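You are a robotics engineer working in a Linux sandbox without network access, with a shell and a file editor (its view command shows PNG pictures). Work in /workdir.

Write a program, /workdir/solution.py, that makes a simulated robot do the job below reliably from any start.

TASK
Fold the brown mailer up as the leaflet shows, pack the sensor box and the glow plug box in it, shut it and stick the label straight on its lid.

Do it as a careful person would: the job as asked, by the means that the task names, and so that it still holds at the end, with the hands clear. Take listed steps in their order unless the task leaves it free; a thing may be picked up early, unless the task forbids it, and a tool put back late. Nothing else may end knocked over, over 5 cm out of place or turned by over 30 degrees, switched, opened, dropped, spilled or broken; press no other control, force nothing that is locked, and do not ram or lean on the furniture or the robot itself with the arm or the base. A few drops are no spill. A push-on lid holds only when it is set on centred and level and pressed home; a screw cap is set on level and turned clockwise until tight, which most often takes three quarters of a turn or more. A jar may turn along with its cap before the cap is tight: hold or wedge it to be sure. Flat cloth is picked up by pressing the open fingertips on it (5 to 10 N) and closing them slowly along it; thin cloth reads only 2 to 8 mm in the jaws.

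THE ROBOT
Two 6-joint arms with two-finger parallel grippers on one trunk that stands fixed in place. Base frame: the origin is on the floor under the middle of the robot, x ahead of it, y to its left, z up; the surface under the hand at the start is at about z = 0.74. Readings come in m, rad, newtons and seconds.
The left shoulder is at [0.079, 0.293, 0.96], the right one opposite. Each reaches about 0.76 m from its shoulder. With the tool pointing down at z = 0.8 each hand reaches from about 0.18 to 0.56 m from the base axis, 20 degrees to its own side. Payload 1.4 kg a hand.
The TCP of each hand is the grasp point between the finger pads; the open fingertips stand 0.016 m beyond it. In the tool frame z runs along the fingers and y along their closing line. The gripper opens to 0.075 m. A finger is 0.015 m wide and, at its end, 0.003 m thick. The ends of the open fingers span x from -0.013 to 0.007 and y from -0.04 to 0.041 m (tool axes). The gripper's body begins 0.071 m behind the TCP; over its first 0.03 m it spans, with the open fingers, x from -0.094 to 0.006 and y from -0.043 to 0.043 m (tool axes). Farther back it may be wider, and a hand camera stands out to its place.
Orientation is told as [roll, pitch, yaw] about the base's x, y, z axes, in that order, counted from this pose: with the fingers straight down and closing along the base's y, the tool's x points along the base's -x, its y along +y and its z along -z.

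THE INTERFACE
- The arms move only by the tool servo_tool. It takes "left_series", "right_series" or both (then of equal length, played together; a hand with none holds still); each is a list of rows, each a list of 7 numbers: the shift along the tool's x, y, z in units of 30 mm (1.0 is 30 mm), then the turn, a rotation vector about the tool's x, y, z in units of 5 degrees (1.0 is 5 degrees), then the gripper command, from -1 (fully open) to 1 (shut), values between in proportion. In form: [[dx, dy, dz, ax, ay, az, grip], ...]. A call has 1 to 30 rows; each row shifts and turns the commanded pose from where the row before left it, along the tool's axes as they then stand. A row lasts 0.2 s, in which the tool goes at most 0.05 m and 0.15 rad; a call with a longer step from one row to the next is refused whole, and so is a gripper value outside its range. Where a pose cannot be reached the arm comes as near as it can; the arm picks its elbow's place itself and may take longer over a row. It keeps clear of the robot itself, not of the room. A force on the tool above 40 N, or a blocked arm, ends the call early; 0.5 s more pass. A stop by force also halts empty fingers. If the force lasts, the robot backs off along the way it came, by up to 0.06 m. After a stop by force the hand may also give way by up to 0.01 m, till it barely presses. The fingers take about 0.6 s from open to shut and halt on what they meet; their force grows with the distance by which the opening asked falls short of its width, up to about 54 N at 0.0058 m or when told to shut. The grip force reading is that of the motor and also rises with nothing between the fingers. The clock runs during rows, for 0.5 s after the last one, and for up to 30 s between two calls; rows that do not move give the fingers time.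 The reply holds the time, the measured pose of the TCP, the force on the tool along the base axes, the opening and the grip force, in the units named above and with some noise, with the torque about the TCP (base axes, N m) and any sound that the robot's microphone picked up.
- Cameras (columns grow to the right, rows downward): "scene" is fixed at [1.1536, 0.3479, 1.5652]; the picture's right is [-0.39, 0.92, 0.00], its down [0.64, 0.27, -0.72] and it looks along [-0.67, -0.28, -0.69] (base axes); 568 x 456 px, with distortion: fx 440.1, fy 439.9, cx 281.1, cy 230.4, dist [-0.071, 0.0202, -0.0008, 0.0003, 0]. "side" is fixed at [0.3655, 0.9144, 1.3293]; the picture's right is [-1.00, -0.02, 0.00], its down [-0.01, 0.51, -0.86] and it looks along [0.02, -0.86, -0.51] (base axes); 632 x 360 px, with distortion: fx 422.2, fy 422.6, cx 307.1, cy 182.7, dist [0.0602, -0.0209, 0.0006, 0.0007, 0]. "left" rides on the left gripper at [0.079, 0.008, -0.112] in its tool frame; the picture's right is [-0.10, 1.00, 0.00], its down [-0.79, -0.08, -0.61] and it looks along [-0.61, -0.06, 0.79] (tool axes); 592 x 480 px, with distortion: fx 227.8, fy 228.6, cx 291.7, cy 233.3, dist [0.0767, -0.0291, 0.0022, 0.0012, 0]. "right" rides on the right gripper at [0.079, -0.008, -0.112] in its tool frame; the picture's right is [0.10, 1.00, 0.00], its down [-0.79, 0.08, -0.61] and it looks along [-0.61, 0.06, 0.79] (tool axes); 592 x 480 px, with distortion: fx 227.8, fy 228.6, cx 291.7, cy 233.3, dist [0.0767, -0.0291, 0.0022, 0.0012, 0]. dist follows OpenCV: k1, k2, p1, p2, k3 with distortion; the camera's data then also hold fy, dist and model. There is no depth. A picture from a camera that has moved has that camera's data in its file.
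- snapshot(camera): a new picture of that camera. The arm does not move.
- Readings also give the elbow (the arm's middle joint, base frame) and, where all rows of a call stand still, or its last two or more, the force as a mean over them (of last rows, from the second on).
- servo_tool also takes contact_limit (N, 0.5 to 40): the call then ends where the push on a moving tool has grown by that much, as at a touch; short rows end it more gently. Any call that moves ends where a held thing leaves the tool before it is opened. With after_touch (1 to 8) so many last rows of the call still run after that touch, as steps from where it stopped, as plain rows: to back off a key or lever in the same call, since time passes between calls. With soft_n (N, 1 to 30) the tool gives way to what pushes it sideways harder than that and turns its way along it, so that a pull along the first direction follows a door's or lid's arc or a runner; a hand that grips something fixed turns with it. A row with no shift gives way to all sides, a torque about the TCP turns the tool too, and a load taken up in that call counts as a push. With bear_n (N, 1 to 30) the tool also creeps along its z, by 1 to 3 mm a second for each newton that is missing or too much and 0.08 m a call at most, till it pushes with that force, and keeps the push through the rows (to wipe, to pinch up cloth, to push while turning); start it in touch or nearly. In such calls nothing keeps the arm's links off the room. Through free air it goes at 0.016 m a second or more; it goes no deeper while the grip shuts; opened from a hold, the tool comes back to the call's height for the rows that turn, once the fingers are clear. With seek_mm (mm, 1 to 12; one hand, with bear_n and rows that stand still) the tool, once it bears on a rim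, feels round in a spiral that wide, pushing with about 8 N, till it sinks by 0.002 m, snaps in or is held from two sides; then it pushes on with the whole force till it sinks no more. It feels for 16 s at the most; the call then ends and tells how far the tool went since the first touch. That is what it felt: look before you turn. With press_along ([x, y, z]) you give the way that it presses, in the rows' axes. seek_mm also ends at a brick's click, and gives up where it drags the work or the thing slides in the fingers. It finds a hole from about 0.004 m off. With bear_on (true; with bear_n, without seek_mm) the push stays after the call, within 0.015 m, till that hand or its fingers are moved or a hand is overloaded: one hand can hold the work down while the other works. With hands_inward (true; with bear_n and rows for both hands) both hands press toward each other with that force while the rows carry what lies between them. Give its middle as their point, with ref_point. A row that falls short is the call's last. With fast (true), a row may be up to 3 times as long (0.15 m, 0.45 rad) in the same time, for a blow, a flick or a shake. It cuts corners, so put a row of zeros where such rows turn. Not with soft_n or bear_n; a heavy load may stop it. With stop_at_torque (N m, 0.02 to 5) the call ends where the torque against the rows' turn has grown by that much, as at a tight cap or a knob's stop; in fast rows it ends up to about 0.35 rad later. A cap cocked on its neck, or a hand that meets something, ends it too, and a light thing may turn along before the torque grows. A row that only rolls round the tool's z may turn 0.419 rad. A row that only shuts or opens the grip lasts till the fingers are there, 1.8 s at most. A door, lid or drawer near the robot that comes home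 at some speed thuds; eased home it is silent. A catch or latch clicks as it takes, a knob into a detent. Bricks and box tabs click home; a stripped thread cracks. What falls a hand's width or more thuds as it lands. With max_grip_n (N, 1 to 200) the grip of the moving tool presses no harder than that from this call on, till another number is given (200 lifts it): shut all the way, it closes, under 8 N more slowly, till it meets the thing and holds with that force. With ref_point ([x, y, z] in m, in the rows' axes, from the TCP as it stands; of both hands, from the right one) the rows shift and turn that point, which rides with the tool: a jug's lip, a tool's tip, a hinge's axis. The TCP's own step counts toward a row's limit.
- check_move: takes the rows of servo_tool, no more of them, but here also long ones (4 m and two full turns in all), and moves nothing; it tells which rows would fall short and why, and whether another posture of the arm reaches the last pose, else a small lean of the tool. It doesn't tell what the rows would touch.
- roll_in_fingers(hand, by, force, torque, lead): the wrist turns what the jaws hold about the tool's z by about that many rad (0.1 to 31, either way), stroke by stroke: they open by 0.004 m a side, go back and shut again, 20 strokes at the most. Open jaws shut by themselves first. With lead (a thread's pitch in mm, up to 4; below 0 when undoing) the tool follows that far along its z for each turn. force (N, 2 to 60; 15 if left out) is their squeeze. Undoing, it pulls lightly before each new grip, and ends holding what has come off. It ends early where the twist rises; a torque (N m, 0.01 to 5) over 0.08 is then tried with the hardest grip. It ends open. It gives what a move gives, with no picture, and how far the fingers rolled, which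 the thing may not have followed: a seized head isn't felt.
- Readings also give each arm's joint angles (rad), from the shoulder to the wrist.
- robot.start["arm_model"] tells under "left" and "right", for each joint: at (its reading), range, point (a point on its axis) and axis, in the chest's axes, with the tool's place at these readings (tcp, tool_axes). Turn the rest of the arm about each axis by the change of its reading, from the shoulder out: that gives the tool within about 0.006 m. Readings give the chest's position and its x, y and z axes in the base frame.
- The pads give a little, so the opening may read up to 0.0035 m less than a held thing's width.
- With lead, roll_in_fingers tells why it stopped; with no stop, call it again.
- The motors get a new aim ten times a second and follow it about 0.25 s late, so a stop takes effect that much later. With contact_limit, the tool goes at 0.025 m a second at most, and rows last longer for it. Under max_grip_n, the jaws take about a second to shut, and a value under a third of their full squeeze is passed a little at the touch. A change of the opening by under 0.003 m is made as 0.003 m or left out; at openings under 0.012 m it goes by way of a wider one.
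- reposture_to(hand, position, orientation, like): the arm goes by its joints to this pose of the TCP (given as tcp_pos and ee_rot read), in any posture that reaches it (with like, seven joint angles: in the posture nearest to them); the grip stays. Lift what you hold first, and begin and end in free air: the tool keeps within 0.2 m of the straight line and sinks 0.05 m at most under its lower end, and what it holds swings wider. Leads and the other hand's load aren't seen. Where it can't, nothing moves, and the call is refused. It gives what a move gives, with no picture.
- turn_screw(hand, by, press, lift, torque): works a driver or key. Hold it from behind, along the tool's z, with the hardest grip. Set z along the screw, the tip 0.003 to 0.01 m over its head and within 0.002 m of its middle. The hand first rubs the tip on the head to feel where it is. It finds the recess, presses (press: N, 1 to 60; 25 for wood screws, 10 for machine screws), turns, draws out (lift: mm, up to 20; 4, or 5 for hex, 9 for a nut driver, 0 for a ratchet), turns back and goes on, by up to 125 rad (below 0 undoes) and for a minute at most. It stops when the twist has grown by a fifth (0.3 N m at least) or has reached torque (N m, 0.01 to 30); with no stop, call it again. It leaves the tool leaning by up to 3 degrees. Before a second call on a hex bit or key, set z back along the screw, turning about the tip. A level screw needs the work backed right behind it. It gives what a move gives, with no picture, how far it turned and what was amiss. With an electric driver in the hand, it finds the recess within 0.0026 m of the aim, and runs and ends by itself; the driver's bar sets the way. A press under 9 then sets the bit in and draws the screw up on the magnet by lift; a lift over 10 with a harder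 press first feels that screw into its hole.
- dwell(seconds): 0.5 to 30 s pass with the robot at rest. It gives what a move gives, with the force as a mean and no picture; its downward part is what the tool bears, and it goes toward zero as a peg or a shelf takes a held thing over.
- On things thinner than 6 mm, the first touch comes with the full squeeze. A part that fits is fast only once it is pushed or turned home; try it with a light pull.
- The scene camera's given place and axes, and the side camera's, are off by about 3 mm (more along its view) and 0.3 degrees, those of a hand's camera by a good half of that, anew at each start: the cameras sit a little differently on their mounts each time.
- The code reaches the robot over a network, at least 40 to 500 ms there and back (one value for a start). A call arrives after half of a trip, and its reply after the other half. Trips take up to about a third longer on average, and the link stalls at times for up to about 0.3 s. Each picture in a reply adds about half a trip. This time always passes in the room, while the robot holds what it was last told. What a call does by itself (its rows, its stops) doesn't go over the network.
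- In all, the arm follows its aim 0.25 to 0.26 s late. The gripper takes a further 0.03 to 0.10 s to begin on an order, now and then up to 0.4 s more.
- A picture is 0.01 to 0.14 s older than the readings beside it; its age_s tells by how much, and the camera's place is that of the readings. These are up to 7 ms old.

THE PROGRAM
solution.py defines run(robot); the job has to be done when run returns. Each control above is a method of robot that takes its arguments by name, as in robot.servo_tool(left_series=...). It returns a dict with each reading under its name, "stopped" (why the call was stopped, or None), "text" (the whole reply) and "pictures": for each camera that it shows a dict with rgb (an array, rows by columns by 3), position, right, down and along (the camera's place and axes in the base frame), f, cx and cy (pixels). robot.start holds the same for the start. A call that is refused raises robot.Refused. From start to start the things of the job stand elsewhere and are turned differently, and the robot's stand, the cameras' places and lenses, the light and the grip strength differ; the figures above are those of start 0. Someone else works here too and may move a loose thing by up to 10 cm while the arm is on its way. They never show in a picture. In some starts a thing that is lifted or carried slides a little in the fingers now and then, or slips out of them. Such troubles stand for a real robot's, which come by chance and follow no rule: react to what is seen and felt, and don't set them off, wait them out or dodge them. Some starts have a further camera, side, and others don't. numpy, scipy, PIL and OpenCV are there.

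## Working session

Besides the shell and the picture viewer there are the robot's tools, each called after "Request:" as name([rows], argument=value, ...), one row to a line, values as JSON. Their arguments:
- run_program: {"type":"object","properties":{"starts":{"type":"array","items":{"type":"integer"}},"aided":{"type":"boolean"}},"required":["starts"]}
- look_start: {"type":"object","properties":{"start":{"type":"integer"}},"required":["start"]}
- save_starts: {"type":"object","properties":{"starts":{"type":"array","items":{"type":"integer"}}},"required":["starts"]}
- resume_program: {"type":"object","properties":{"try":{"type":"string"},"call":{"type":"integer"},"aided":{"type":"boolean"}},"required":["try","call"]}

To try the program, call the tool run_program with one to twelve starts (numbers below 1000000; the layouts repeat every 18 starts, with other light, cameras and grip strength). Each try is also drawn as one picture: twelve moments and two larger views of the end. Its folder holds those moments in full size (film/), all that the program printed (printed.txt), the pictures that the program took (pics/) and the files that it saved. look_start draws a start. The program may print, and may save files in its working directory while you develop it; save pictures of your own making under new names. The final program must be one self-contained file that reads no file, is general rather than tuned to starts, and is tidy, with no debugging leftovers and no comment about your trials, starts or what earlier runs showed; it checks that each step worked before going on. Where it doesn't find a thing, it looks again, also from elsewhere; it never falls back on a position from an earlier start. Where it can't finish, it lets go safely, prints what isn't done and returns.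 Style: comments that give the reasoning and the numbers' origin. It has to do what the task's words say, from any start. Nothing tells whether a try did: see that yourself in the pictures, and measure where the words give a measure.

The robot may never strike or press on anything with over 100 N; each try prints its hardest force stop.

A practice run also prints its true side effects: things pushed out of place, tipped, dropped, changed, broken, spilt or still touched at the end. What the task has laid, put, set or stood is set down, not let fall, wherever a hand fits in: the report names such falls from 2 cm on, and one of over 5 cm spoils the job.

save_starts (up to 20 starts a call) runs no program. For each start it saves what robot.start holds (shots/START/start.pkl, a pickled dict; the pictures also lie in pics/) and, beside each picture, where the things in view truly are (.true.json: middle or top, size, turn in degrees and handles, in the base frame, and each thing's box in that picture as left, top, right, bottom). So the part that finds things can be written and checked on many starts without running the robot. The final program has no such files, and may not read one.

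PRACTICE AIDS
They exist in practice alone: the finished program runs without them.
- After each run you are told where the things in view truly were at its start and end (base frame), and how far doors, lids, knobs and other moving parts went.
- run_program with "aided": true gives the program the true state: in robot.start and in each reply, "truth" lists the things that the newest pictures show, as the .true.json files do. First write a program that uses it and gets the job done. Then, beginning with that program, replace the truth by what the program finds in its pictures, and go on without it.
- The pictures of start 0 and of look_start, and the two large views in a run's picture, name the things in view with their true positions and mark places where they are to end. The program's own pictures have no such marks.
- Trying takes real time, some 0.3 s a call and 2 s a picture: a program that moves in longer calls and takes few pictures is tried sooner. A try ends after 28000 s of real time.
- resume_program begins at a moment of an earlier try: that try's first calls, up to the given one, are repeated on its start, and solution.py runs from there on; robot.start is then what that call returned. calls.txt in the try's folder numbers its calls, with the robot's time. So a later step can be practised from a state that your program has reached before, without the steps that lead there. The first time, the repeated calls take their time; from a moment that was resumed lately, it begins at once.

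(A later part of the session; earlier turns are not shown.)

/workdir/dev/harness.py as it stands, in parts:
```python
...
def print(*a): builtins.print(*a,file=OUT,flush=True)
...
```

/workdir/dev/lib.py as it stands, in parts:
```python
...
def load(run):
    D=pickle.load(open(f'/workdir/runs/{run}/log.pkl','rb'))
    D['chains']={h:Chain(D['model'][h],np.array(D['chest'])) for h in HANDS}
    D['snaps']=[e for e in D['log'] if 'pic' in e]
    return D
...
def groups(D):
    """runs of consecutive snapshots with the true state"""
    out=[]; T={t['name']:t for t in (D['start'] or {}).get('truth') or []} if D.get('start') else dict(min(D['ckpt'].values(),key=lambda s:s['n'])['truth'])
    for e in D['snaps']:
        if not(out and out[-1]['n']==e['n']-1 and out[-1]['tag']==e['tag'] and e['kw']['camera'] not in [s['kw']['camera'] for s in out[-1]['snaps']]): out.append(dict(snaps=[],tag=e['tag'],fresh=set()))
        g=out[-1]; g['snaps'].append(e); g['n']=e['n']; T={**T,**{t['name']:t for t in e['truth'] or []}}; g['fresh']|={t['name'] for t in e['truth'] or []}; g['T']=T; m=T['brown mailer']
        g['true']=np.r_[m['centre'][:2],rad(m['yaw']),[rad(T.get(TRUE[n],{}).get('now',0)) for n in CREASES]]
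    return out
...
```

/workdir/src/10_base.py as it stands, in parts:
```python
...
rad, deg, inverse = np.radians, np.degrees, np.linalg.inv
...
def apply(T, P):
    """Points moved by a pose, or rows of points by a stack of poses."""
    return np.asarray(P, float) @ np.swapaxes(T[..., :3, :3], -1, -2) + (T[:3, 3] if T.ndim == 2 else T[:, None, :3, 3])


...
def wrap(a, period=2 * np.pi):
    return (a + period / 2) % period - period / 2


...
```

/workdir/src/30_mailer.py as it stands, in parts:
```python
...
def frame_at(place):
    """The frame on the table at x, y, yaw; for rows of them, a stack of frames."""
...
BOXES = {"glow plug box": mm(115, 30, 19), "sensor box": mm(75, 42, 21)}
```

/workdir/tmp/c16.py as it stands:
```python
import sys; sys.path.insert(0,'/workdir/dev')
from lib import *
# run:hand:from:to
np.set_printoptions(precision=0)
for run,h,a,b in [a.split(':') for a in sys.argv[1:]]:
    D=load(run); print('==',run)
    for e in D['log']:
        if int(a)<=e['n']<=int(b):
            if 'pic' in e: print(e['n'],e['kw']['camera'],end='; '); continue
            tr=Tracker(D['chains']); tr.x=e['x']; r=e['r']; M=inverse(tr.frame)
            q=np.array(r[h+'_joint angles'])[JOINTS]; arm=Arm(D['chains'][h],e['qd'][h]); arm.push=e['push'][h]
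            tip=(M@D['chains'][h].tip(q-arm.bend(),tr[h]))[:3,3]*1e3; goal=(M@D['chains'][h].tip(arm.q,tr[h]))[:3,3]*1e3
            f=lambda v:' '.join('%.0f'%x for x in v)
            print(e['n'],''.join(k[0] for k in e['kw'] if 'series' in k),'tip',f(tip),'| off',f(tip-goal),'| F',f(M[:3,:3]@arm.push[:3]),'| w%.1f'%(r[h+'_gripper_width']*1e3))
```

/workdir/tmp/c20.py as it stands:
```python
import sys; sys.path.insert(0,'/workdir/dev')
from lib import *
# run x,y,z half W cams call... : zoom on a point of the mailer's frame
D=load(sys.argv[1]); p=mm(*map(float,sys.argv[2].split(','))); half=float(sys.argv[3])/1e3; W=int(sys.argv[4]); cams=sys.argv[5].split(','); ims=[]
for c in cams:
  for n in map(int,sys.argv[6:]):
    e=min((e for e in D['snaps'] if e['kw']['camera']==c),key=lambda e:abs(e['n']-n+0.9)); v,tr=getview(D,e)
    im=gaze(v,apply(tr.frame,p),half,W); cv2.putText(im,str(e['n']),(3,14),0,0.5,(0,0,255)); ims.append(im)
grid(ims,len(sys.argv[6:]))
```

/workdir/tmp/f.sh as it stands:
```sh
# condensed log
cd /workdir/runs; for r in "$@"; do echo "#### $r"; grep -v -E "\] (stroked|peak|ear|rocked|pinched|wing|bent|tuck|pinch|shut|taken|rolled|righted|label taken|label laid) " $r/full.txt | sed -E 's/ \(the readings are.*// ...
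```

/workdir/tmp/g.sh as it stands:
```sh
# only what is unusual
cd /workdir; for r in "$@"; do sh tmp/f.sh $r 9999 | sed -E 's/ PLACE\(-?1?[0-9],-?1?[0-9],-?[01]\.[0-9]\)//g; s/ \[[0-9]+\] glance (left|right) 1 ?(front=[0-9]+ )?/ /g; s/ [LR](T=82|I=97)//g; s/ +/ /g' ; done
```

```bash
cd /workdir && cat dev/harness.py | cut -c1-200; cat dev/lib.py | cut -c1-200
```

```text
# ================= DEV HARNESS =================
import pickle, base64, traceback, zlib
np.set_printoptions(precision=1,suppress=True,linewidth=200)
class Spy:
    def __init__(s,robot):
        s.r=robot; s.start=robot.start; s.n=0; s.log=[]; s.truth={}; s.seen={}; s.last=robot.start; s.rig=None; s.tag=''
        s.note(robot.start)
    def note(s,r):
        for t in r.get('truth') or []: s.truth[t['name']]=t; s.seen[t['name']]=s.n
    def __getattr__(s,name):
        f=getattr(s.r,name)
        if name=='Refused': return f
        def call(**kw):
            s.n+=1
            r=f(**kw)
            e=dict(n=s.n,name=name,kw=kw,tag=s.tag,r={k:v for k,v in r.items() if k not in('pictures','text','truth')})
            if name=='snapshot':
                c=kw['camera']; p=dict(r['pictures'][c]); p['rgb']=cv2.imencode('.png',np.asarray(p['rgb']))[1].tobytes(); e['pic']=p; e['truth']=r.get('truth'); s.note(r)
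                e['q']={h:np.array(s.last[h+'_joint angles'])[JOINTS] for h in HANDS}; e['w']={h:s.last[h+'_gripper_width'] for h in HANDS}
            elif 'time_s' in r:
                s.last=r
                x=[f'{k}: {v}' for k,v in r.items() if k not in s.start and 'allow' not in k and 'mean force' not in k and 'stops so far' not in k and not k.startswith('stopped in') and k not in('trut
                if r['stopped'] or x: print(f'   [{s.n}] !!',r['stopped'] or '',*x)
                if STRICT and (r['stopped'] and 'force' in r['stopped'] or any('out of reach' in k for k in r)): s.log.append(e); raise RuntimeError('short')
            if s.rig is not None:
                e['x']=s.rig.tracker.x.copy(); e['qd']={h:s.rig.arms[h].q.copy() for h in HANDS}; e['lead']={h:s.rig.arms[h].lead.copy() for h in HANDS}; e['push']={h:s.rig.arms[h].push.copy() for h i
                if name=='snapshot': e['cov']=s.rig.tracker.cov.astype('f8').copy()
            s.log.append(e)
            return r
        return call
SPY=None; CKPT={}; STRICT=False
import builtins
OUT=open('full.txt','w')
def print(*a): builtins.print(*a,file=OUT,flush=True)
def shout(*a): print(*a); builtins.print(*a)
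def say(*a): print(f'[{SPY.n} t={SPY.last["time_s"]:.0f}]',*a)
def dump_state(g):
    d={k:v for k,v in g.__dict__.items() if k not in('robot','chains','arms','tracker','reading','fixed_cameras','film','show','taken_at') and not callable(v)}
    return dict(n=SPY.n,x=g.tracker.x.copy(),cov=g.tracker.cov.copy(),locked=set(g.tracker.locked),arms={h:{k:(v.copy() if hasattr(v,'copy') else v) for k,v in a.__dict__.items() if k!='chain'} for h,
                model=SPY.model,chest=SPY.chest,cams=g.fixed_cameras,extra=pickle.loads(pickle.dumps(d)),reading={k:v for k,v in SPY.last.items() if k not in('pictures','truth')},truth=dict(SPY.truth)
def ckpt(g,name,quiet=False):
    CKPT[name]=dump_state(g)
    if not quiet: print(f'== ckpt {name} call {SPY.n} t={SPY.last["time_s"]:.0f}')
TRUE={n:'brown mailer '+{'front':'front wall','back':'back wall','tuck':'tuck flap'}.get(n,n).replace('outer','outer wall').replace('inner','inner wall').replace('top','wall top').replace('wing','lid 
def short(n): return ''.join(w[0] for w in n.split()).upper() if ' ' in n else n
def true_state():
    m=SPY.truth['brown mailer']; return np.r_[m['centre'][:2],rad(m['yaw']),[rad(SPY.truth.get(TRUE[n],{}).get('now',0)) for n in CREASES]]
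LAST=np.zeros(3+len(CREASES))
def text(x,diff=False):
    keep=np.abs(x-LAST)>0.05 if diff else np.abs(x)>0.035
    t=(f'({x[0]*1000:.0f},{x[1]*1000:.0f},{deg(x[2]):.0f}) ' if not diff or np.abs((x-LAST)[:3]*[1,1,0.1]).max()>0.003 else '')
    if diff:
        LAST[3:][keep[3:]]=x[3:][keep[3:]]
        if t: LAST[:3]=x[:3]
    return t+' '.join(f'{short(n)}={deg(a):.0f}' for n,a,k in zip(CREASES,x[3:],keep[3:]) if k)
def true_text():
    m=SPY.truth.get('brown mailer')
    return text(true_state(),True)+(f" TILT {m['tilt']} z {m['centre'][2]}" if m['tilt'] else '') if m else ''
def peek(g,*cams,tag=''):
    old=SPY.tag; SPY.tag=tag or old
    for c in cams or ('scene',): SPY.snapshot(camera=c)
    SPY.tag=old; say(tag,'|',true_text())
def where(g,h,tag=''):
    M=inverse(g.tracker.frame); a=apply(M,g.tip(h)[:3,3])*1000; b=apply(M,g.goal(h)[:3,3])*1000
    say(tag,h,'at',a,'off',a-b,'F',M[:3,:3]@g.force(h),'w %.1f'%(g.width(h)*1000))
def run(robot):
    global SPY
    SPY=Spy(robot)
    st=min(pickle.loads(zlib.decompress(base64.b64decode(RESUME))),key=lambda s:abs(s['reading']['time_s']-robot.start['time_s'])+100*np.abs(np.subtract(s['reading']['left_tcp_pos'],robot.start['left_
    if st:
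        SPY.start=dict(st['reading']); SPY.start.update(arm_model=st['model'],pictures={c:None for c in st['cams']}); SPY.start['chest position']=st['chest']; SPY.n=st['n']; SPY.last=SPY.start; SPY.tr
    SPY.model=SPY.start['arm_model']; SPY.chest=SPY.start['chest position']
    g=make(SPY); SPY.rig=g
    if st:
        g.tracker.x=st['x']; g.tracker.cov=st['cov']; g.tracker.locked=st['locked']; g.__dict__.update(st['extra'])
        for h in HANDS: g.arms[h].__dict__.update(st['arms'][h])
    try: experiment(g)
    except Exception: shout(traceback.format_exc(limit=-3))
    ckpt(g,'end')
    pickle.dump(dict(log=SPY.log,ckpt=CKPT,model=SPY.model,chest=SPY.chest,start=None if st else robot.start),open('log.pkl','wb'))
class Aided(Job):
    """the real job, with the truth (if any) printed beside what it found"""
    film=()
    def wrong(s):
        if 'brown mailer' not in SPY.truth: return ''
        tr=s.tracker; x=true_state(); d=tr['mailer']-x; d[2]=wrap(d[2]); m=SPY.truth['brown mailer']
        t=' PLACE(%.0f,%.0f,%.1f)'%(d[0]*1e3,d[1]*1e3,deg(d[2])) if np.linalg.norm(d[:2])>0.007 or abs(d[2])>rad(1.8) else ''
        return t+''.join(f' !{short(c)}={tr.angle(c):.0f}({deg(a):.0f})' for c,a,b in zip(CREASES,x[3:],d[3:]) if abs(b)>rad(6) and c not in tr.locked and SPY.n-SPY.seen.get(TRUE[c],0)<5)+(f" TILT {m[
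    def look(s):
        old=SPY.tag; SPY.tag='look'; v=super().look(); SPY.tag=old; say('look',*s.fits,text(s.tracker['mailer'],True),s.wrong()); s.fits=[]; return v
    def glance(s,h):
        old=SPY.tag; SPY.tag='glance'; n=SPY.n; super().glance(h); SPY.tag=old
        if SPY.n>n+1 or 'PLACE' in s.wrong(): say('glance',h,SPY.n-n,text(s.tracker['mailer'],True),s.wrong())
    def peer(s,h,target,*a):
        ok=super().peer(h,target,*a); say('PEER',h,target*1000,ok); return ok
    def find_box(s,n,views=None):
        SPY.tag='box'; super().find_box(n,views); t=SPY.truth.get(n); F=s.tracker.frame@shifted(frame_at(s.packed[n]),-TABLE*Z) if n in s.packed else inverse(s.things[n][0]); p=s.packed.get(n,place_of
        say(n[:4],'in'*(n in s.packed),'(%.0f,%.0f,%.0f)'%(*p[:2]*1e3,deg(p[2])),'err (%.0f,%.0f,%.0f)'%(*(F[:2,3]-t['centre'][:2])*1e3,wrap(deg(place_of(F)[2])-t['yaw'],180)) if t else '')
    def find_label(s,views=None):
        SPY.tag='label'; super().find_label(views); t=SPY.truth.get('label'); p=place_of(inverse(s.things['feeder'][0]))
        say('label (%.0f,%.0f,%.0f)'%(*p[:2]*1e3,deg(p[2])),'err (%.0f,%.0f,%.0f)'%(*(p[:2]-t['centre'][:2])*1e3,wrap(deg(p[2])-t['yaw'],360)) if t else '')
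    fits=[]
    show=None
    def trace(s,label,az=None,el=None):
        if label.startswith('label on'): return shout(label)
        if label.startswith(('==','to ','table')): return print(' ',label)
        if label.startswith(('look ','cal ')): s.fits=s.fits+[label.split(' ',1)[1].replace(' floor','')]; return
        if s.show is not None and not label.startswith(s.show): return
        M=s.tracker.frame[:3,:3].T; t=''
        for h in HANDS:
            if 0.01<np.abs(s.arms[h].push[:3]).max() and abs(s.arms[h].push[2]+HOLD_N)>0.01: t+=f" {h[0]} off{-M@s.behind(h)*1000} F{M@s.arms[h].push[:3]} "
        t+=' w%.1f/%.1f'%(s.width('left')*1000,s.width('right')*1000)
        if az is not None:
            old=SPY.tag; SPY.tag=label
            for c in s.film: SPY.snapshot(camera=c)
            SPY.tag=old; t+=' | '+true_text()
        say(label,t.replace('[ ','[').replace('  ',' '))
    def attempt(s,step,later): ckpt(s,str(SPY.n),True); super().attempt(step,later)
def make(robot):
    P=robot.start['pictures']
    if not RESUME and any(abs(P['scene']['position'][0]-x)<1e-4 for x in NOSIDE): P.pop('side',None); shout('NO SIDE')
    return (Aided if AIDED else Job)(robot)
AIDED=True
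import glob, pickle, sys, json, os
sys.path.insert(0,'/workdir/tmp')
for _f in sorted(glob.glob('/workdir/'+os.environ.get('SRC','src')+'/*.py')): exec(compile(open(_f).read(),_f,'exec'))
np.set_printoptions(precision=2,suppress=True,linewidth=200)
def draw(view,state,sc=1):
    im=cv2.resize(view.rgb[:,:,::-1],None,fx=sc,fy=sc,interpolation=cv2.INTER_CUBIC); poses=panel_poses(state)
    frames = np.array([poses[name] for name in NAMES])[RIM_OWNER]
    P = np.einsum("nij,nj->ni", frames[:, :3, :3], RIM_PLACE) + frames[:, :3, 3]
    hid=panel_hits(np.array(list(poses.values())),view.eye,P).min(0)<-0.003
    for uv in view.project(P[~hid]): cv2.circle(im,tuple((((uv+0.5)*sc-0.5)*8).astype(int)),4,(255,0,0),-1,cv2.LINE_AA,3)
    return im
def grid(ims,cols,out='/workdir/tmp/a.png'):
    H=max(i.shape[0] for i in ims);W=max(i.shape[1] for i in ims)
    ims=[cv2.copyMakeBorder(np.ascontiguousarray(i),0,H-i.shape[0],0,W-i.shape[1],0) for i in ims]
    while len(ims)%cols: ims.append(np.zeros_like(ims[0]))
    cv2.imwrite(out,np.vstack([np.hstack(ims[i:i+cols]) for i in range(0,len(ims),cols)]))
def load(run):
    D=pickle.load(open(f'/workdir/runs/{run}/log.pkl','rb'))
    D['chains']={h:Chain(D['model'][h],np.array(D['chest'])) for h in HANDS}
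    D['snaps']=[e for e in D['log'] if 'pic' in e]
    return D
def getview(D,e):
    p=dict(e['pic']); p['rgb']=cv2.imdecode(np.frombuffer(p['rgb'],np.uint8),1)
    v=View(e['kw']['camera'],p,e['q'].get(e['kw']['camera'])); tr=Tracker(D['chains']); tr.x=e['x'].copy(); tr.cov=e['cov'].copy(); tr.place(v); v.widths=e['w']
    return v,tr
TRUE={n:'brown mailer '+{'front':'front wall','back':'back wall','tuck':'tuck flap'}.get(n,n).replace('outer','outer wall').replace('inner','inner wall').replace('top','wall top').replace('wing','lid 
def short(n): return ''.join(w[0] for w in n.split()).upper() if ' ' in n else n
def groups(D):
    """runs of consecutive snapshots with the true state"""
    out=[]; T={t['name']:t for t in (D['start'] or {}).get('truth') or []} if D.get('start') else dict(min(D['ckpt'].values(),key=lambda s:s['n'])['truth'])
    for e in D['snaps']:
        if not(out and out[-1]['n']==e['n']-1 and out[-1]['tag']==e['tag'] and e['kw']['camera'] not in [s['kw']['camera'] for s in out[-1]['snaps']]): out.append(dict(snaps=[],tag=e['tag'],fresh=set(
        g=out[-1]; g['snaps'].append(e); g['n']=e['n']; T={**T,**{t['name']:t for t in e['truth'] or []}}; g['fresh']|={t['name'] for t in e['truth'] or []}; g['T']=T; m=T['brown mailer']
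        g['true']=np.r_[m['centre'][:2],rad(m['yaw']),[rad(T.get(TRUE[n],{}).get('now',0)) for n in CREASES]]
    return out
class Tape:
    """a robot that only hands out logged pictures"""
    Refused=RuntimeError
    def __init__(s,D):
        s.start=dict(D['start'] or min(D['ckpt'].values(),key=lambda s:s['n'])['reading']); s.start.update(arm_model=D['model']); s.start['chest position']=D['chest']; s.start.setdefault('pictures',{'
    def snapshot(s,camera):
        p=dict(next(e for e in s.group['snaps'] if e['kw']['camera']==camera)['pic']); p['rgb']=cv2.imdecode(np.frombuffer(p['rgb'],np.uint8),1); return {'pictures':{camera:p}}
def wind(g,group):
    g.robot.group=group; e=group['snaps'][0]; g.reading={}
    for h in HANDS:
        g.reading[h+'_joint angles']=np.insert(e['q'][h],2,0); g.reading[h+'_gripper_width']=e['w'][h]; a=g.arms[h]; a.q=e['q'][h].copy(); a.push=np.r_[e['push'][h],0,0,0][:6] if 'push' in e else np.z
    return [e['kw']['camera'] for e in group['snaps']]
def true_things(g,T):
    t=T.get('label feeder')
    if t: g.things['feeder']=block(frame_at([*t['centre'][:2],rad(t['yaw'])])@pose(mm(0,-43,75)),mm(-62,-42,-75),mm(62,105,12))
def overlay(v,state,sc=0.62,mode=0):
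    im=draw(v,state) if mode==0 else cv2.applyColorMap(((v.card+1)*127).astype('u1'),cv2.COLORMAP_VIRIDIS)
    m=np.isfinite(v.pick(v.screen,np.stack(np.meshgrid(np.arange(v.width),np.arange(v.height)),-1)/4)); im[m]=im[m]*0.8+[0,0,50]
    return cv2.resize(im[::-1,::-1] if v.camera in HANDS else im,None,fx=sc,fy=sc,interpolation=cv2.INTER_AREA)
class Shot:
    Refused=RuntimeError
    def __init__(s,st):
        s.start=pickle.load(open(f'/workdir/shots/{st}/start.pkl','rb')); s.T={}
        for f in glob.glob(f'/workdir/shots/{st}/pics/*.true.json'):
            d=json.load(open(f)); s.T.update({t['name']:t for t in (d if isinstance(d,list) else d.get('things') or d.get('truth'))})
def gaze(v,c,half,W,H=None,im=None):
    H=H or W; f=unit(c-v.eye); r=unit(np.cross(f,Z)); d=np.cross(f,r); g=np.stack(np.meshgrid(np.linspace(-1,1,W),np.linspace(-1,1,H)*H/W),-1)*half/np.linalg.norm(c-v.eye)
    uv=v.project(v.eye+f+g[...,:1]*r+g[...,1:]*d).astype('f4'); return cv2.remap(v.rgb[:,:,::-1].copy() if im is None else im,uv[...,0],uv[...,1],cv2.INTER_CUBIC)
```

```bash
cd /workdir && python3 - <<'E'
import sys; sys.path.insert(0,'dev')
from lib import *
D=load('073_start129')
print([(e['n'],e['kw']['camera'][:2]) for e in D['snaps'] if 335<e['n']<460])
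E
python3 tmp/c20.py 073_start129 -85,10,45 85 330 scene,side 340 351 379 404; python3 tmp/c16.py 073_start129:left:341:400 | cut -c1-150
```

```text
[(337, 'sc'), (338, 'si'), (339, 'le'), (340, 'ri'), (342, 'le'), (354, 'le'), (401, 'sc'), (402, 'si'), (403, 'le'), (404, 'ri'), (405, 'sc'), (406, 'si'), (407, 'le'), (408, 'ri'), (411, 'le'), (449, 'sc'), (450, 'si'), (451, 'le'), (452, 'ri'), (453, 'sc'), (454, 'si'), (455, 'le'), (456, 'ri'), (458, 'le')]
== 073_start129
341 l tip -92 7 88 | off -2 -2 -0 | F 0 0 0 | w29.4
342 left; 343 l tip -92 16 69 | off -2 -3 -1 | F 0 0 0 | w29.4
344 l tip -90 20 71 | off -0 1 0 | F 0 0 -0 | w29.4
345 l tip -89 20 71 | off 1 1 0 | F 0 0 0 | w29.4
346 l tip -91 30 50 | off -1 -1 1 | F 0 0 0 | w29.4
347 l tip -91 32 51 | off -1 0 2 | F 0 0 0 | w1.9
348 l tip -89 25 49 | off 1 -1 3 | F 0 0 -1 | w1.9
349 l tip -91 21 44 | off -1 -1 2 | F 1 2 -3 | w1.9
350 l tip -89 18 43 | off 1 0 3 | F 1 3 -4 | w1.9
351 l tip -90 18 42 | off 0 1 3 | F 1 3 -4 | w1.9
352 l tip -92 -14 71 | off -2 1 1 | F 0 0 0 | w29.4
353 l tip -246 -17 46 | off -1 -2 1 | F 0 0 0 | w0.0
354 left; 355 l tip -244 -18 5 | off 1 -3 -0 | F 0 0 0 | w0.0
356 l tip -245 -17 4 | off -0 -2 -1 | F -0 0 0 | w0.0
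357 l tip -246 -16 5 | off -1 -1 -1 | F 0 1 0 | w0.0
358 l tip -233 -15 5 | off 0 2 -0 | F 0 1 0 | w0.0
359 l tip -222 -16 8 | off -0 2 3 | F -0 0 1 | w0.0
360 l tip -211 -20 6 | off -1 0 0 | F 1 0 -1 | w0.0
361 l tip -202 -20 10 | off -1 -0 -1 | F 2 1 -1 | w0.0
362 l tip -191 -20 17 | off 1 1 1 | F 2 1 -2 | w0.0
363 l tip -183 -20 21 | off -1 -0 -1 | F 2 1 -2 | w0.0
364 l tip -177 -18 31 | off -2 1 -2 | F 2 1 -2 | w0.0
365 l tip -170 -18 42 | off -3 -1 -2 | F 2 0 -1 | w0.0
366 l tip -160 -17 54 | off -0 -2 -1 | F 3 1 -1 | w0.0
367 l tip -150 -16 65 | off 1 -3 2 | F 4 1 -1 | w3.8
368 l tip -140 -12 72 | off 2 -0 1 | F 5 2 -3 | w5.8
369 l tip -133 -7 80 | off 1 2 1 | F 4 2 -2 | w9.3
370 l tip -122 -5 82 | off 2 1 2 | F 3 1 -2 | w23.4
371 l tip -113 -3 81 | off 1 -1 1 | F 3 1 -3 | w36.2
372 l tip -102 2 81 | off 3 1 2 | F 4 2 -3 | w41.3
373 l tip -96 3 77 | off 0 -0 -1 | F 3 2 -3 | w46.1
374 l tip -89 6 75 | off 0 2 2 | F 2 1 -2 | w46.1
375 l tip -79 7 72 | off 3 4 5 | F 2 1 -2 | w43.2
376 l tip -74 8 65 | off 7 4 6 | F 2 1 -3 | w43.5
377 l tip -78 8 55 | off 2 4 3 | F 1 0 -3 | w41.9
378 l tip -78 7 45 | off 4 2 2 | F 1 -0 -3 | w34.2
379 l tip -82 5 38 | off 4 0 -0 | F 0 -0 -3 | w25.0
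380 l tip -85 6 38 | off 5 4 2 | F 0 0 0 | w20.5
381 l tip -89 4 38 | off 1 3 2 | F 0 0 0 | w9.6
382 l tip -88 8 38 | off 2 1 4 | F 0 0 -16 | w8.6
383 l tip -91 -8 19 | off -1 -9 -13 | F 0 0 -16 | w8.6
384 l tip -90 -10 11 | off 0 -19 -17 | F 0 0 -16 | w9.9
385 l tip -87 -0 37 | off 3 -2 1 | F 0 0 0 | w22.1
386 l tip -92 -1 35 | off -2 -2 -1 | F 0 0 0 | w8.0
387 r tip -92 -1 35 | off 0 0 0 | F 0 0 0 | w8.0
388 l tip -90 -0 34 | off -0 -6 0 | F 0 0 -16 | w8.3
389 l tip -91 -2 33 | off -1 -3 1 | F 0 0 -16 | w8.3
390 l tip -91 2 32 | off -1 -7 4 | F 0 0 -16 | w8.3
391 l tip -87 -4 31 | off 3 -5 -5 | F 0 0 0 | w22.4
392 l tip -94 -3 30 | off -4 -4 -5 | F 0 0 0 | w9.9
393 r tip -95 -4 30 | off -0 -1 -0 | F 0 0 0 | w9.3
394 l tip -92 -7 19 | off -2 -13 -15 | F 0 0 -16 | w9.6
395 l tip -95 -14 6 | off -5 -15 -25 | F 0 0 -16 | w9.3
396 l tip -92 -10 11 | off -2 -19 -17 | F 0 0 -16 | w9.6
397 l tip -86 4 22 | off 4 -3 -4 | F 0 0 0 | w32.0
398 l tip -86 4 22 | off 4 -4 -4 | F 0 0 0 | w32.0
399 l tip -86 4 22 | off 4 -4 -4 | F 0 0 0 | w32.0
400 l tip -90 -33 88 | off 0 -1 -1 | F 0 0 0 | w32.0
```

View /workdir/tmp/a.png

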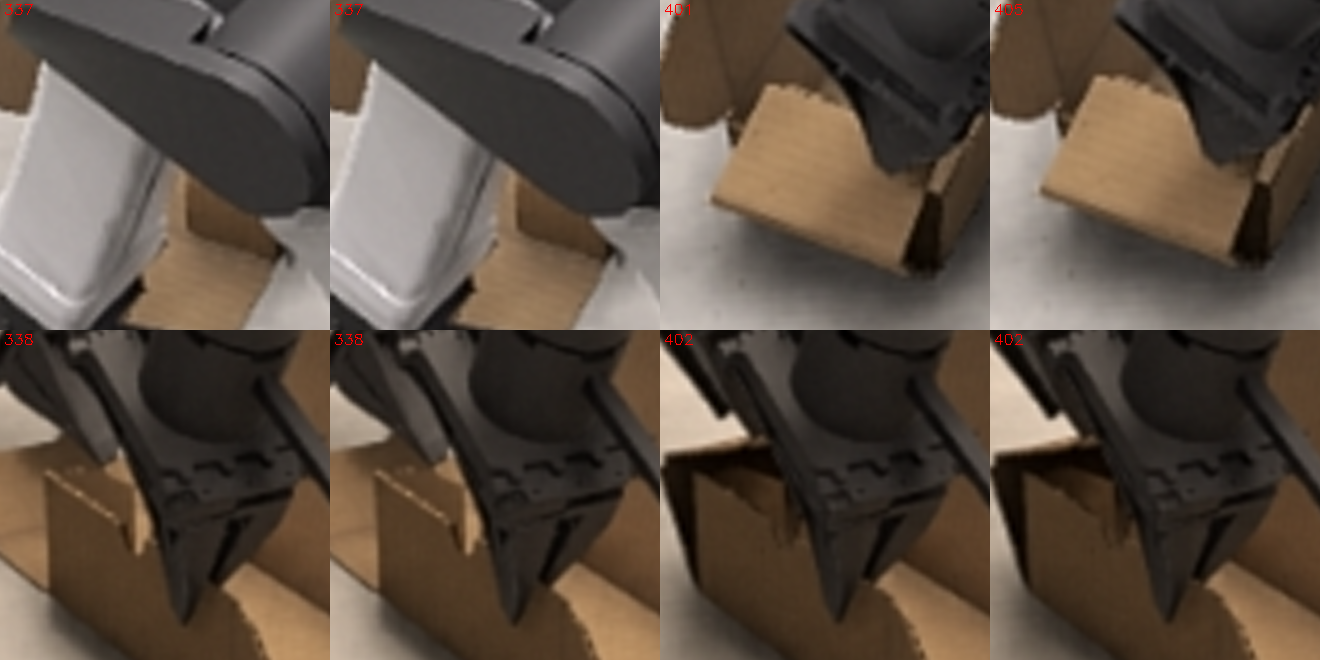

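```bash
cd /workdir && sed -n '/packing the glow/,$p' runs/073_start133/full.txt | cut -c1-230 | head -60; cat dev/x10.py; cat dev/build.py
```

```text
  == packing the glow plug box
[586 t=945] glow  (321,507,91) err (1,-2,1)
[594 t=958] taken -1 0  w29.3/32.4
   [603] !!  the left forearm leant on something, up to 6 N: 
[612 t=985] look 0.97 (410,174,-104)  
[612 t=985] glow in (-19,-5,-2) err (2,-2,-0)
  == making room for the second box
  to [387.5 140. ] -55 room 1.30
[632 t=1011] look 0.96 (386,141,-55)  
[644 t=1026] look 0.96  
[644 t=1026] glow in (-18,-23,-4) err (3,-5,1)
  == packing the sensor box
[649 t=1037] sens  (395,491,89) err (2,-4,-1)
[656 t=1050] taken -1 0  w41.3/32.4
[674 t=1075] look 0.96 (383,139,-54)  
[674 t=1075] sens in (-10,23,-2) err (1,-3,-1)
  == bending the tuck
  to [350. 160.] -95 room 1.06
[694 t=1100] look 0.94 (346,158,-95)  
[713 t=1132] bent  w2.3/2.0 | (342,162,-94) tuck=16 RT=89 RI=90
[721 t=1138] look 0.95 tuck=52 RT=82 RI=97 
  == folding the right wing
   [739] !!  the left forearm leant on something, up to 6 N: 
[739 t=1163] wing  w2.3/21.8 | RT=89 RI=90
   [741] !!  the left forearm leant on something, up to 4 N: 
[745 t=1174] look 0.90 tuck=48 RW=95 RT=82 RI=97 
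  == folding the left wing
  to [350. -20.] -85 room 1.19
[770 t=1209] look 0.91 (348,-20,-84)  
[797 t=1256] wing  w20.3/2.7 | RT=89 RI=90
[803 t=1267] look 0.93 lid=-3 tuck=41 LW=96 RT=82 RI=97 
  == shutting the lid
[824 t=1295] tuck -1/49 seen 1/48 r 41  l off[-2.3 -4.6 -0.1] F[ 0.  0. -20.] r off[0.7 1.5 0.3] F[-0.4 -0.3 -1.5] w2.3/74.1 | (346,-18,-86) back=91 tuck=52 RT=89 RI=90 TILT 1 z 0.743
[829 t=1298] tuck 4/56 seen 5/56 r 43  l off[-2.3 -4.6 -0.1] F[ 0.  0. -20.] r off[-1.4 1.4 2. ] F[-0.6 -0.5 -1.6] w2.3/74.1 | lid=2 tuck=60 TILT 1 z 0.743
[834 t=1302] tuck 8/63 seen 9/63 r 43  l off[-2.3 -4.6 -0.1] F[ 0.  0. -20.] r off[-0.7 -1.  0.8] F[-0.5 -0.6 -1.9] w2.3/74.1 | lid=7 tuck=66 TILT 1 z 0.742
[839 t=1306] tuck 12/70 seen 14/70 r 42  l off[-2.3 -4.6 -0.1] F[ 0.  0. -20.] r off[0.2 -0.4 0.5] F[-0.4 -0.4 -2.2] w2.3/74.1 | lid=12 tuck=71
[844 t=1309] tuck 16/77 seen 16/72 r 42  l off[-2.3 -4.6 -0.1] F[ 0.  0. -20.] r off[-0.1 0.3 2. ] F[-0.6 -0.3 -2.4] w2.3/74.1 | tuck=76
[849 t=1313] tuck 17/84 seen 19/80 r 41  l off[-2.3 -4.6 -0.1] F[ 0.  0. -20.] r off[0.6 0.3 1.6] F[-0.8 -0.2 -3.1] w2.3/74.1 | lid=17 tuck=82
[854 t=1316] tuck 19/91 seen 22/87 r 40  l off[-2.3 -4.6 -0.1] F[ 0.  0. -20.] r off[0.4 -2.4 -0.3] F[-1.2 -0.1 -3.8] w2.3/74.1 | lid=20 tuck=88
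[860 t=1321] tuck 22/98 seen 24/92 r 40  l off[-2.3 -4.6 -0.1] F[ 0.  0. -20.] r off[0.2 -3.2 0.4] F[-1.2 0.6 -3.8] w2.3/74.1 | lid=23 tuck=93
[866 t=1326] tuck 26/108 seen 27/106 r 42  l off[-1.9 -5.1 -0.1] F[ 0.  0. -20.] r off[-1.3 -0.8 1.3] F[-2.  1.6 -5.5] w2.3/50.3 | tuck=106
[873 t=1332] tuck 36/117 seen 32/113 r 45  l off[-2.3 -4.6 -0.1] F[ 0.  0. -20.] r off[-2.  1.3 2.7] F[-1.6 2. -6.4] w2.3/44.5 | lid=31 tuck=115
[879 t=1344] pinch  l off[-2.3 -4.6 -0.1] F[ 0.  0. -20.] r off[2.4 -0.1 -0.8] F[0.3 -1.1 -0.7] w2.3/29.3 | 
[880 t=1348] shut  l off[-2.4 -4.5 -0.2] F[ 0.  0. -20.] r off[2.4 1.4 11.3] F[ 0.  0. -11.] w2.3/44.5 | 
[887 t=1381] look 0.95 front=91 lid=84 tuck=89 LW=90 RW=89 RT=82 RI=97  !tuck=89(96) !LW=90(107)
[891 t=1381] look 0.95 LW=111  !tuck=89(96) !RW=87(95)
  == shutting the lid
[894 t=1390] shut  r off[8.5 -4.5 9.9] F[ 0.  0. -11.] w3.1/43.3 | tuck=96 LW=107 RW=95 RT=89 RI=90
[900 t=1421] look 0.97 tuck=89 LW=90 RW=89 RT=82 RI=97  !tuck=89(95) !LW=90(106)
[904 t=1421] look 0.90 lid=90 
[905 t=1427] PEER right [350.1 -40.5 809. ] True
[909 t=1427] look 0.91  
label on lid None
  == laying the label straight on the lid
[914 t=1435] label (456,-194,-116) err (1,-5,-1)
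[922 t=1448] label taken  w3.1/0.4 | lid=83 tuck=95 LW=106 RW=95 RT=89 RI=90
[934 t=1460] glance left 5 lid=87 tuck=90 LW=90 RW=90 RT=82 RI=97 
[940 t=1473] label laid  w0.0/14.0 | lid=83 tuck=96 LW=106 RW=95 RT=89 RI=90
[962 t=1502] look 0.92 lid=87 tuck=89 LW=90 RW=90 RT=82 RI=97 
[963 t=1506] PEER right [348.  -40.5 809. ] True
def experiment(g):
    stages=g.stages()
    try:
        if RESUME:
            while not g.pending(stages[:1]): del stages[0]
        else: g.survey(); say('cal',*g.fits,text(g.tracker['mailer']),g.wrong(),'easel',place_of(inverse(g.things['easel'][0]))*[1e3,1e3,57.3]); g.fits=[]
        if STAGES: del stages[STAGES:]
        g.work(stages)
    except Failed as e: shout('FAILED',e,[s.what for s in g.pending(stages)][:1])
    g.withdraw(); g.park_both(); shout('finished',SPY.n,SPY.last['time_s'])
import sys,glob,pickle,base64,zlib,re,os
# build.py exp.py [run call]...   |  build.py final
src=''.join(open(f).read() for f in sorted(glob.glob('/workdir/src/*.py')))
def state(run,ck):
    D=pickle.load(open(f'/workdir/runs/{run}/log.pkl','rb'))
    if ck in D['ckpt']: return D['ckpt'][ck]
    G={}; exec(src,G); np=G['np']; n=int(ck); st=max((s for s in D['ckpt'].values() if s['n']<=n),key=lambda s:s['n'])
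    for e in D['log']:
        if not st['n']<e['n']<=n: continue
        if e['name']=='snapshot': st['cov']=e['cov']; st['truth'].update({t['name']:t for t in e['truth'] or []})
        elif 'time_s' in e['r']: st['reading']=e['r']
        st['x']=e['x']
        for h,a in st['arms'].items():
            if h+'_series' in e['kw']: a['width']=(1-e['kw'][h+'_series'][-1][6])/2*0.075
            arm=G['Arm'](G['Chain'](D['model'][h],np.array(D['chest'])),e['qd'][h]); arm.push=e['push'][h]
            a.update(q=e['qd'][h],lead=e['lead'][h],push=e['push'][h],aim=arm.chain.tip(arm.wound(arm.knot)+e['lead'][h]))
    st['n']=n; return st
if sys.argv[1]!='final':
    open('/workdir/solution.py','w').write('def run(robot): print("BUILD FAILED")\n')
    sts=[state(*p) for p in zip(sys.argv[2::2],sys.argv[3::2])]; print('resume',[s['n'] for s in sts])
    res=base64.b64encode(zlib.compress(pickle.dumps(sts))).decode() if sts else ''
    src+=open('/workdir/dev/harness.py').read()+open(sys.argv[1]).read()+f'\nNOSIDE={[float(pickle.load(open(f"/workdir/shots/{s}/start.pkl","rb"))["pictures"]["scene"]["position"][0]) for s in os.environ.get("NOSIDE","").split()]}\nSTAGES={os.environ.get("STAGES",0)}\nRESUME={res!r}\n'
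else:
    src=re.sub(r' *self\.trace\(.*\n','',src).replace('    def trace(self, *a, **k):\n        pass\n\n','')
compile(src,'solution.py','exec')
open('/workdir/solution.py','w').write(src)
```

```bash
cd /workdir && sh tmp/g.sh 073_start140 2>/dev/null | cut -c1-420
```

```text
#### 073_start140
 table 0.180 0.670 [32] label (427,-218,-110) err (0,1,-0) [32] glow (516,303,116) err (-0,1,1) [32] sens (357,338,79) err (-2,1,-1) [32] cal (278,78,-88) easel [749. 225.1 1.1]
 == moving glow plug box out of way [36] glow (517,299,116) err (1,-3,1) [55] look 0.93 (278,78,-88) [55] glow (317,509,91) err (0,3,1)
 == moving sensor box out of way [59] sens (360,339,79) err (1,2,-1) [78] look 0.94 [78] sens (394,497,61) err (-0,3,1)
 == lifting front flap's edge to [387.5 80. ] -30 [89] look 0.99 (338,108,-58) to [387.5 80. ] -30 [100] look 0.99 (394,76,-28) to [425. 80.] -25 [112] look 0.99 (432,82,-25) [126] look 0.95 (434,86,-26) front=13 
 == lifting tuck flap's edge [141] look 0.99 (435,77,-24) tuck=14 
 == raising back wall [195] look 0.95 (425,71,-24) back=81 tuck=17 LBE=-9 RBE=-9 
 == raising front wall to [400. 120.] -40 room 1.00 [210] look 0.95 (394,124,-39) back=77 to [437.5 120. ] -50 room 1.21 [222] look 0.95 (448,124,-50) tuck=14 LFE=3 [246] !! right hand out of reach, approached as far as arm can: row 1 (row 1: arm would meet other arm; short by 0.008 m and 0.017 rad) [247] !! right hand out of reach, approached as far as arm can: row 1 (row 1: arm would meet other arm; short by 0.024 
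 == raising front wall [280] !! right hand out of reach, approached as far as arm can: row 2 (row 2: arm would meet other arm; short by 0.008 m and 0.035 rad) [281] !! right hand out of reach, approached as far as arm can: row 1 (row 1: arm would meet other arm; short by 0.016 m and 0.052 rad) [282] !! right hand out of reach, approached as far as arm can: row 1 (row 1: arm would meet other arm; short by 0.018 m and 
 == raising front wall [317] !! right hand out of reach, approached as far as arm can: row 1 (row 1: arm would meet other arm; short by 0.025 m and 0.052 rad) [318] !! right hand out of reach, approached as far as arm can: row 1 (row 1: arm would meet other arm; short by 0.014 m and 0.017 rad) [319] !! right hand out of reach, approached as far as arm can: row 1 (row 1: arm would meet other arm; short by 0.019 m and 
 == raising front wall to [425. 120.] -45 room 1.26 [350] look 0.94 (432,119,-44) [362] glance right 5 front=38 [388] look 0.96 (446,137,-33) front=70 RFE=-6 
 == raising front wall to [425. 120.] -45 room 1.26 [409] look 0.98 (425,122,-44) [441] look 0.95 front=87 LFE=-9 RFE=-10 
 == lifting right inner flap's edge to [450. 120.] -80 room 1.01 [462] look 0.95 (449,119,-80) [478] look 0.95 RW=-3 RI=16 
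 == lifting left inner flap's edge [494] look 0.94 LI=16 RI=12 
 == folding left front ear [526] look 0.95 LFE=83 
 == folding left back ear to [437.5 100. ] -70 [551] look 0.95 (438,102,-70) [587] look 0.92 LBE=86 
 == rolling left wall [631] !! heard: click, click [639] look 0.94 tuck=12 LO=89 LT=90 LI=96 !LT=90(83) [643] look 0.94 back=88 LFE=90 LBE=90 RBE=-6 
 == folding right front ear to [500. 180.] -110 [665] look 0.95 (500,181,-110) tuck=15 RW=0 [699] look 0.93 RFE=88 
 == folding right back ear [723] look 0.92 RBE=84 
 == rolling right wall to [412.5 200. ] -105 room 0.62 [748] look 0.99 (412,202,-105) RI=13 [790] !! heard: click, click [798] look 0.97 RO=91 RT=90 RI=95 [802] look 0.97 RBE=90 
 == packing glow plug box to [387.5 180. ] -35 [825] look 0.99 (402,193,-69) to [400. 180.] -35 [842] look 0.96 (401,181,-34) LW=3 [846] glow (318,504,90) err (1,-2,0) [871] look 0.98 [871] glow in (-11,0,-1) err (1,-2,-0)
 == making room for second box [884] look 0.97 tuck=18 [884] glow in (-10,-26,0) err (-0,-2,1)
 == packing sensor box [888] sens (395,491,60) err (1,-3,-0) [913] look 0.97 tuck=15 [913] sens in (-11,22,-0) err (1,-0,0)
 == bending tuck to [350. 200.] -85 room 1.19 [933] look 0.95 (347,200,-85) LW=0 [961] look 0.94 tuck=50 
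 == folding right wing to [400. 140.] -75 room 0.94 [985] look 0.98 (397,140,-75) [1017] look 0.95 RW=98 
 == folding left wing [1053] PEER left [398.5 227.9 858.6] True [1057] look 0.91 left wing 0.95 lid=3 tuck=42 LW=97 
 == shutting lid to [375. 60.] -105 [1082] look 0.98 (373,59,-105) [1165] look 0.98 lid=92 tuck=85 LW=90 RW=90 !LW=90(97) !RW=90(96) [1169] look 0.99 tuck=89 [1170] PEER right [367.9 41.1 809. ] True [1174] look 1.00 lid=89 label on lid None
 == laying label straight on lid [1180] label (428,-220,-110) err (1,-1,0) [1220] look 0.99 LW=90 RW=90 [1221] PEER right [366. 40.8 809. ] True [1225] look 0.99 (371,60,-104) label on lid [21.4 2. -0.3] finished 1226 1773.0 == ckpt end call 1226
#### 9999
```

```bash
cd /workdir && python3 - <<'E'
import sys; sys.path.insert(0,'dev')
from lib import *
D=load('073_start133')
for g in groups(D):
    if g['n']<600: continue
    T=g['T']; m=T['brown mailer']; M=inverse(frame_at([*m['centre'][:2],rad(m['yaw'])])); s=''
    for n in BOXES:
        if n in g['fresh']:
            t=T[n]; s+=' %s %s %.0f tilt %s'%(n[:4],(apply(M,np.array(t['centre']))*1e3).round(),wrap(t['yaw']-m['yaw'],180),t.get('tilt'))
    if s and g['tag']=='look' or g['n']>870 and s: print(g['n'],s)
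print([(e['n'],e['kw']['camera'][:2]) for e in D['snaps'] if 870<e['n']<915])
E
python3 tmp/c20.py 073_start133 0,-20,50 130 400 scene,side,right 873 887 909
```

```text
612  glow [-18.  -5.  12.] -2 tilt 0 sens [-305.  -91.   10.] 14 tilt 0
632  glow [-19.  -4.  12.] -2 tilt 0 sens [-282.  209.   10.] -35 tilt 0
644  glow [-20. -23.  12.] -4 tilt 0 sens [-282.  207.   10.] -35 tilt 0
674  glow [-20. -35.  12.] -3 tilt 0 sens [-10.  24.  13.] -1 tilt 0
694  glow [-21. -34.  12.] -3 tilt 0 sens [-9. 25. 13.] -1 tilt 0
721  glow [-22. -35.  13.] -3 tilt 0 sens [-10.  25.  14.] -2 tilt 0
745  glow [-21. -35.  12.] -2 tilt 0 sens [-10.  24.  14.] -1 tilt 0
770  glow [-21. -34.  12.] -2 tilt 0 sens [-10.  25.  13.] -1 tilt 0
803  glow [-21. -34.  12.] -3 tilt 0 sens [-10.  25.  14.] -2 tilt 0
873  glow [-21. -34.  12.] -2 tilt 0 sens [-10.  26.  13.] -1 tilt 0
887  glow [-17. -34.  12.] -3 tilt 0 sens [-11.  25.  13.] -1 tilt 0
891  glow [-17. -34.  12.] -3 tilt 0
893  glow [-17. -34.  12.] -3 tilt 0
900  glow [-16. -35.  12.] -3 tilt 0
904  glow [-16. -35.  12.] -3 tilt 0
909  glow [-16. -35.  12.] -3 tilt 0
914  glow [-16. -35.  12.] -3 tilt 0
924  glow [-16. -35.  12.] -3 tilt 0
932  glow [-17. -34.  12.] -3 tilt 0
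934  glow [-17. -34.  12.] -3 tilt 0
943  glow [-16. -35.  12.] -3 tilt 0
962  glow [-16. -35.  12.] -3 tilt 0
967  glow [-16. -35.  12.] -3 tilt 0
[(871, 'si'), (872, 'le'), (873, 'ri'), (884, 'sc'), (885, 'si'), (886, 'le'), (887, 'ri'), (888, 'sc'), (889, 'si'), (890, 'le'), (891, 'ri'), (893, 'ri'), (897, 'sc'), (898, 'si'), (899, 'le'), (900, 'ri'), (901, 'sc'), (902, 'si'), (903, 'le'), (904, 'ri'), (906, 'sc'), (907, 'si'), (908, 'le'), (909, 'ri'), (912, 'sc'), (913, 'si'), (914, 'ri')]
```

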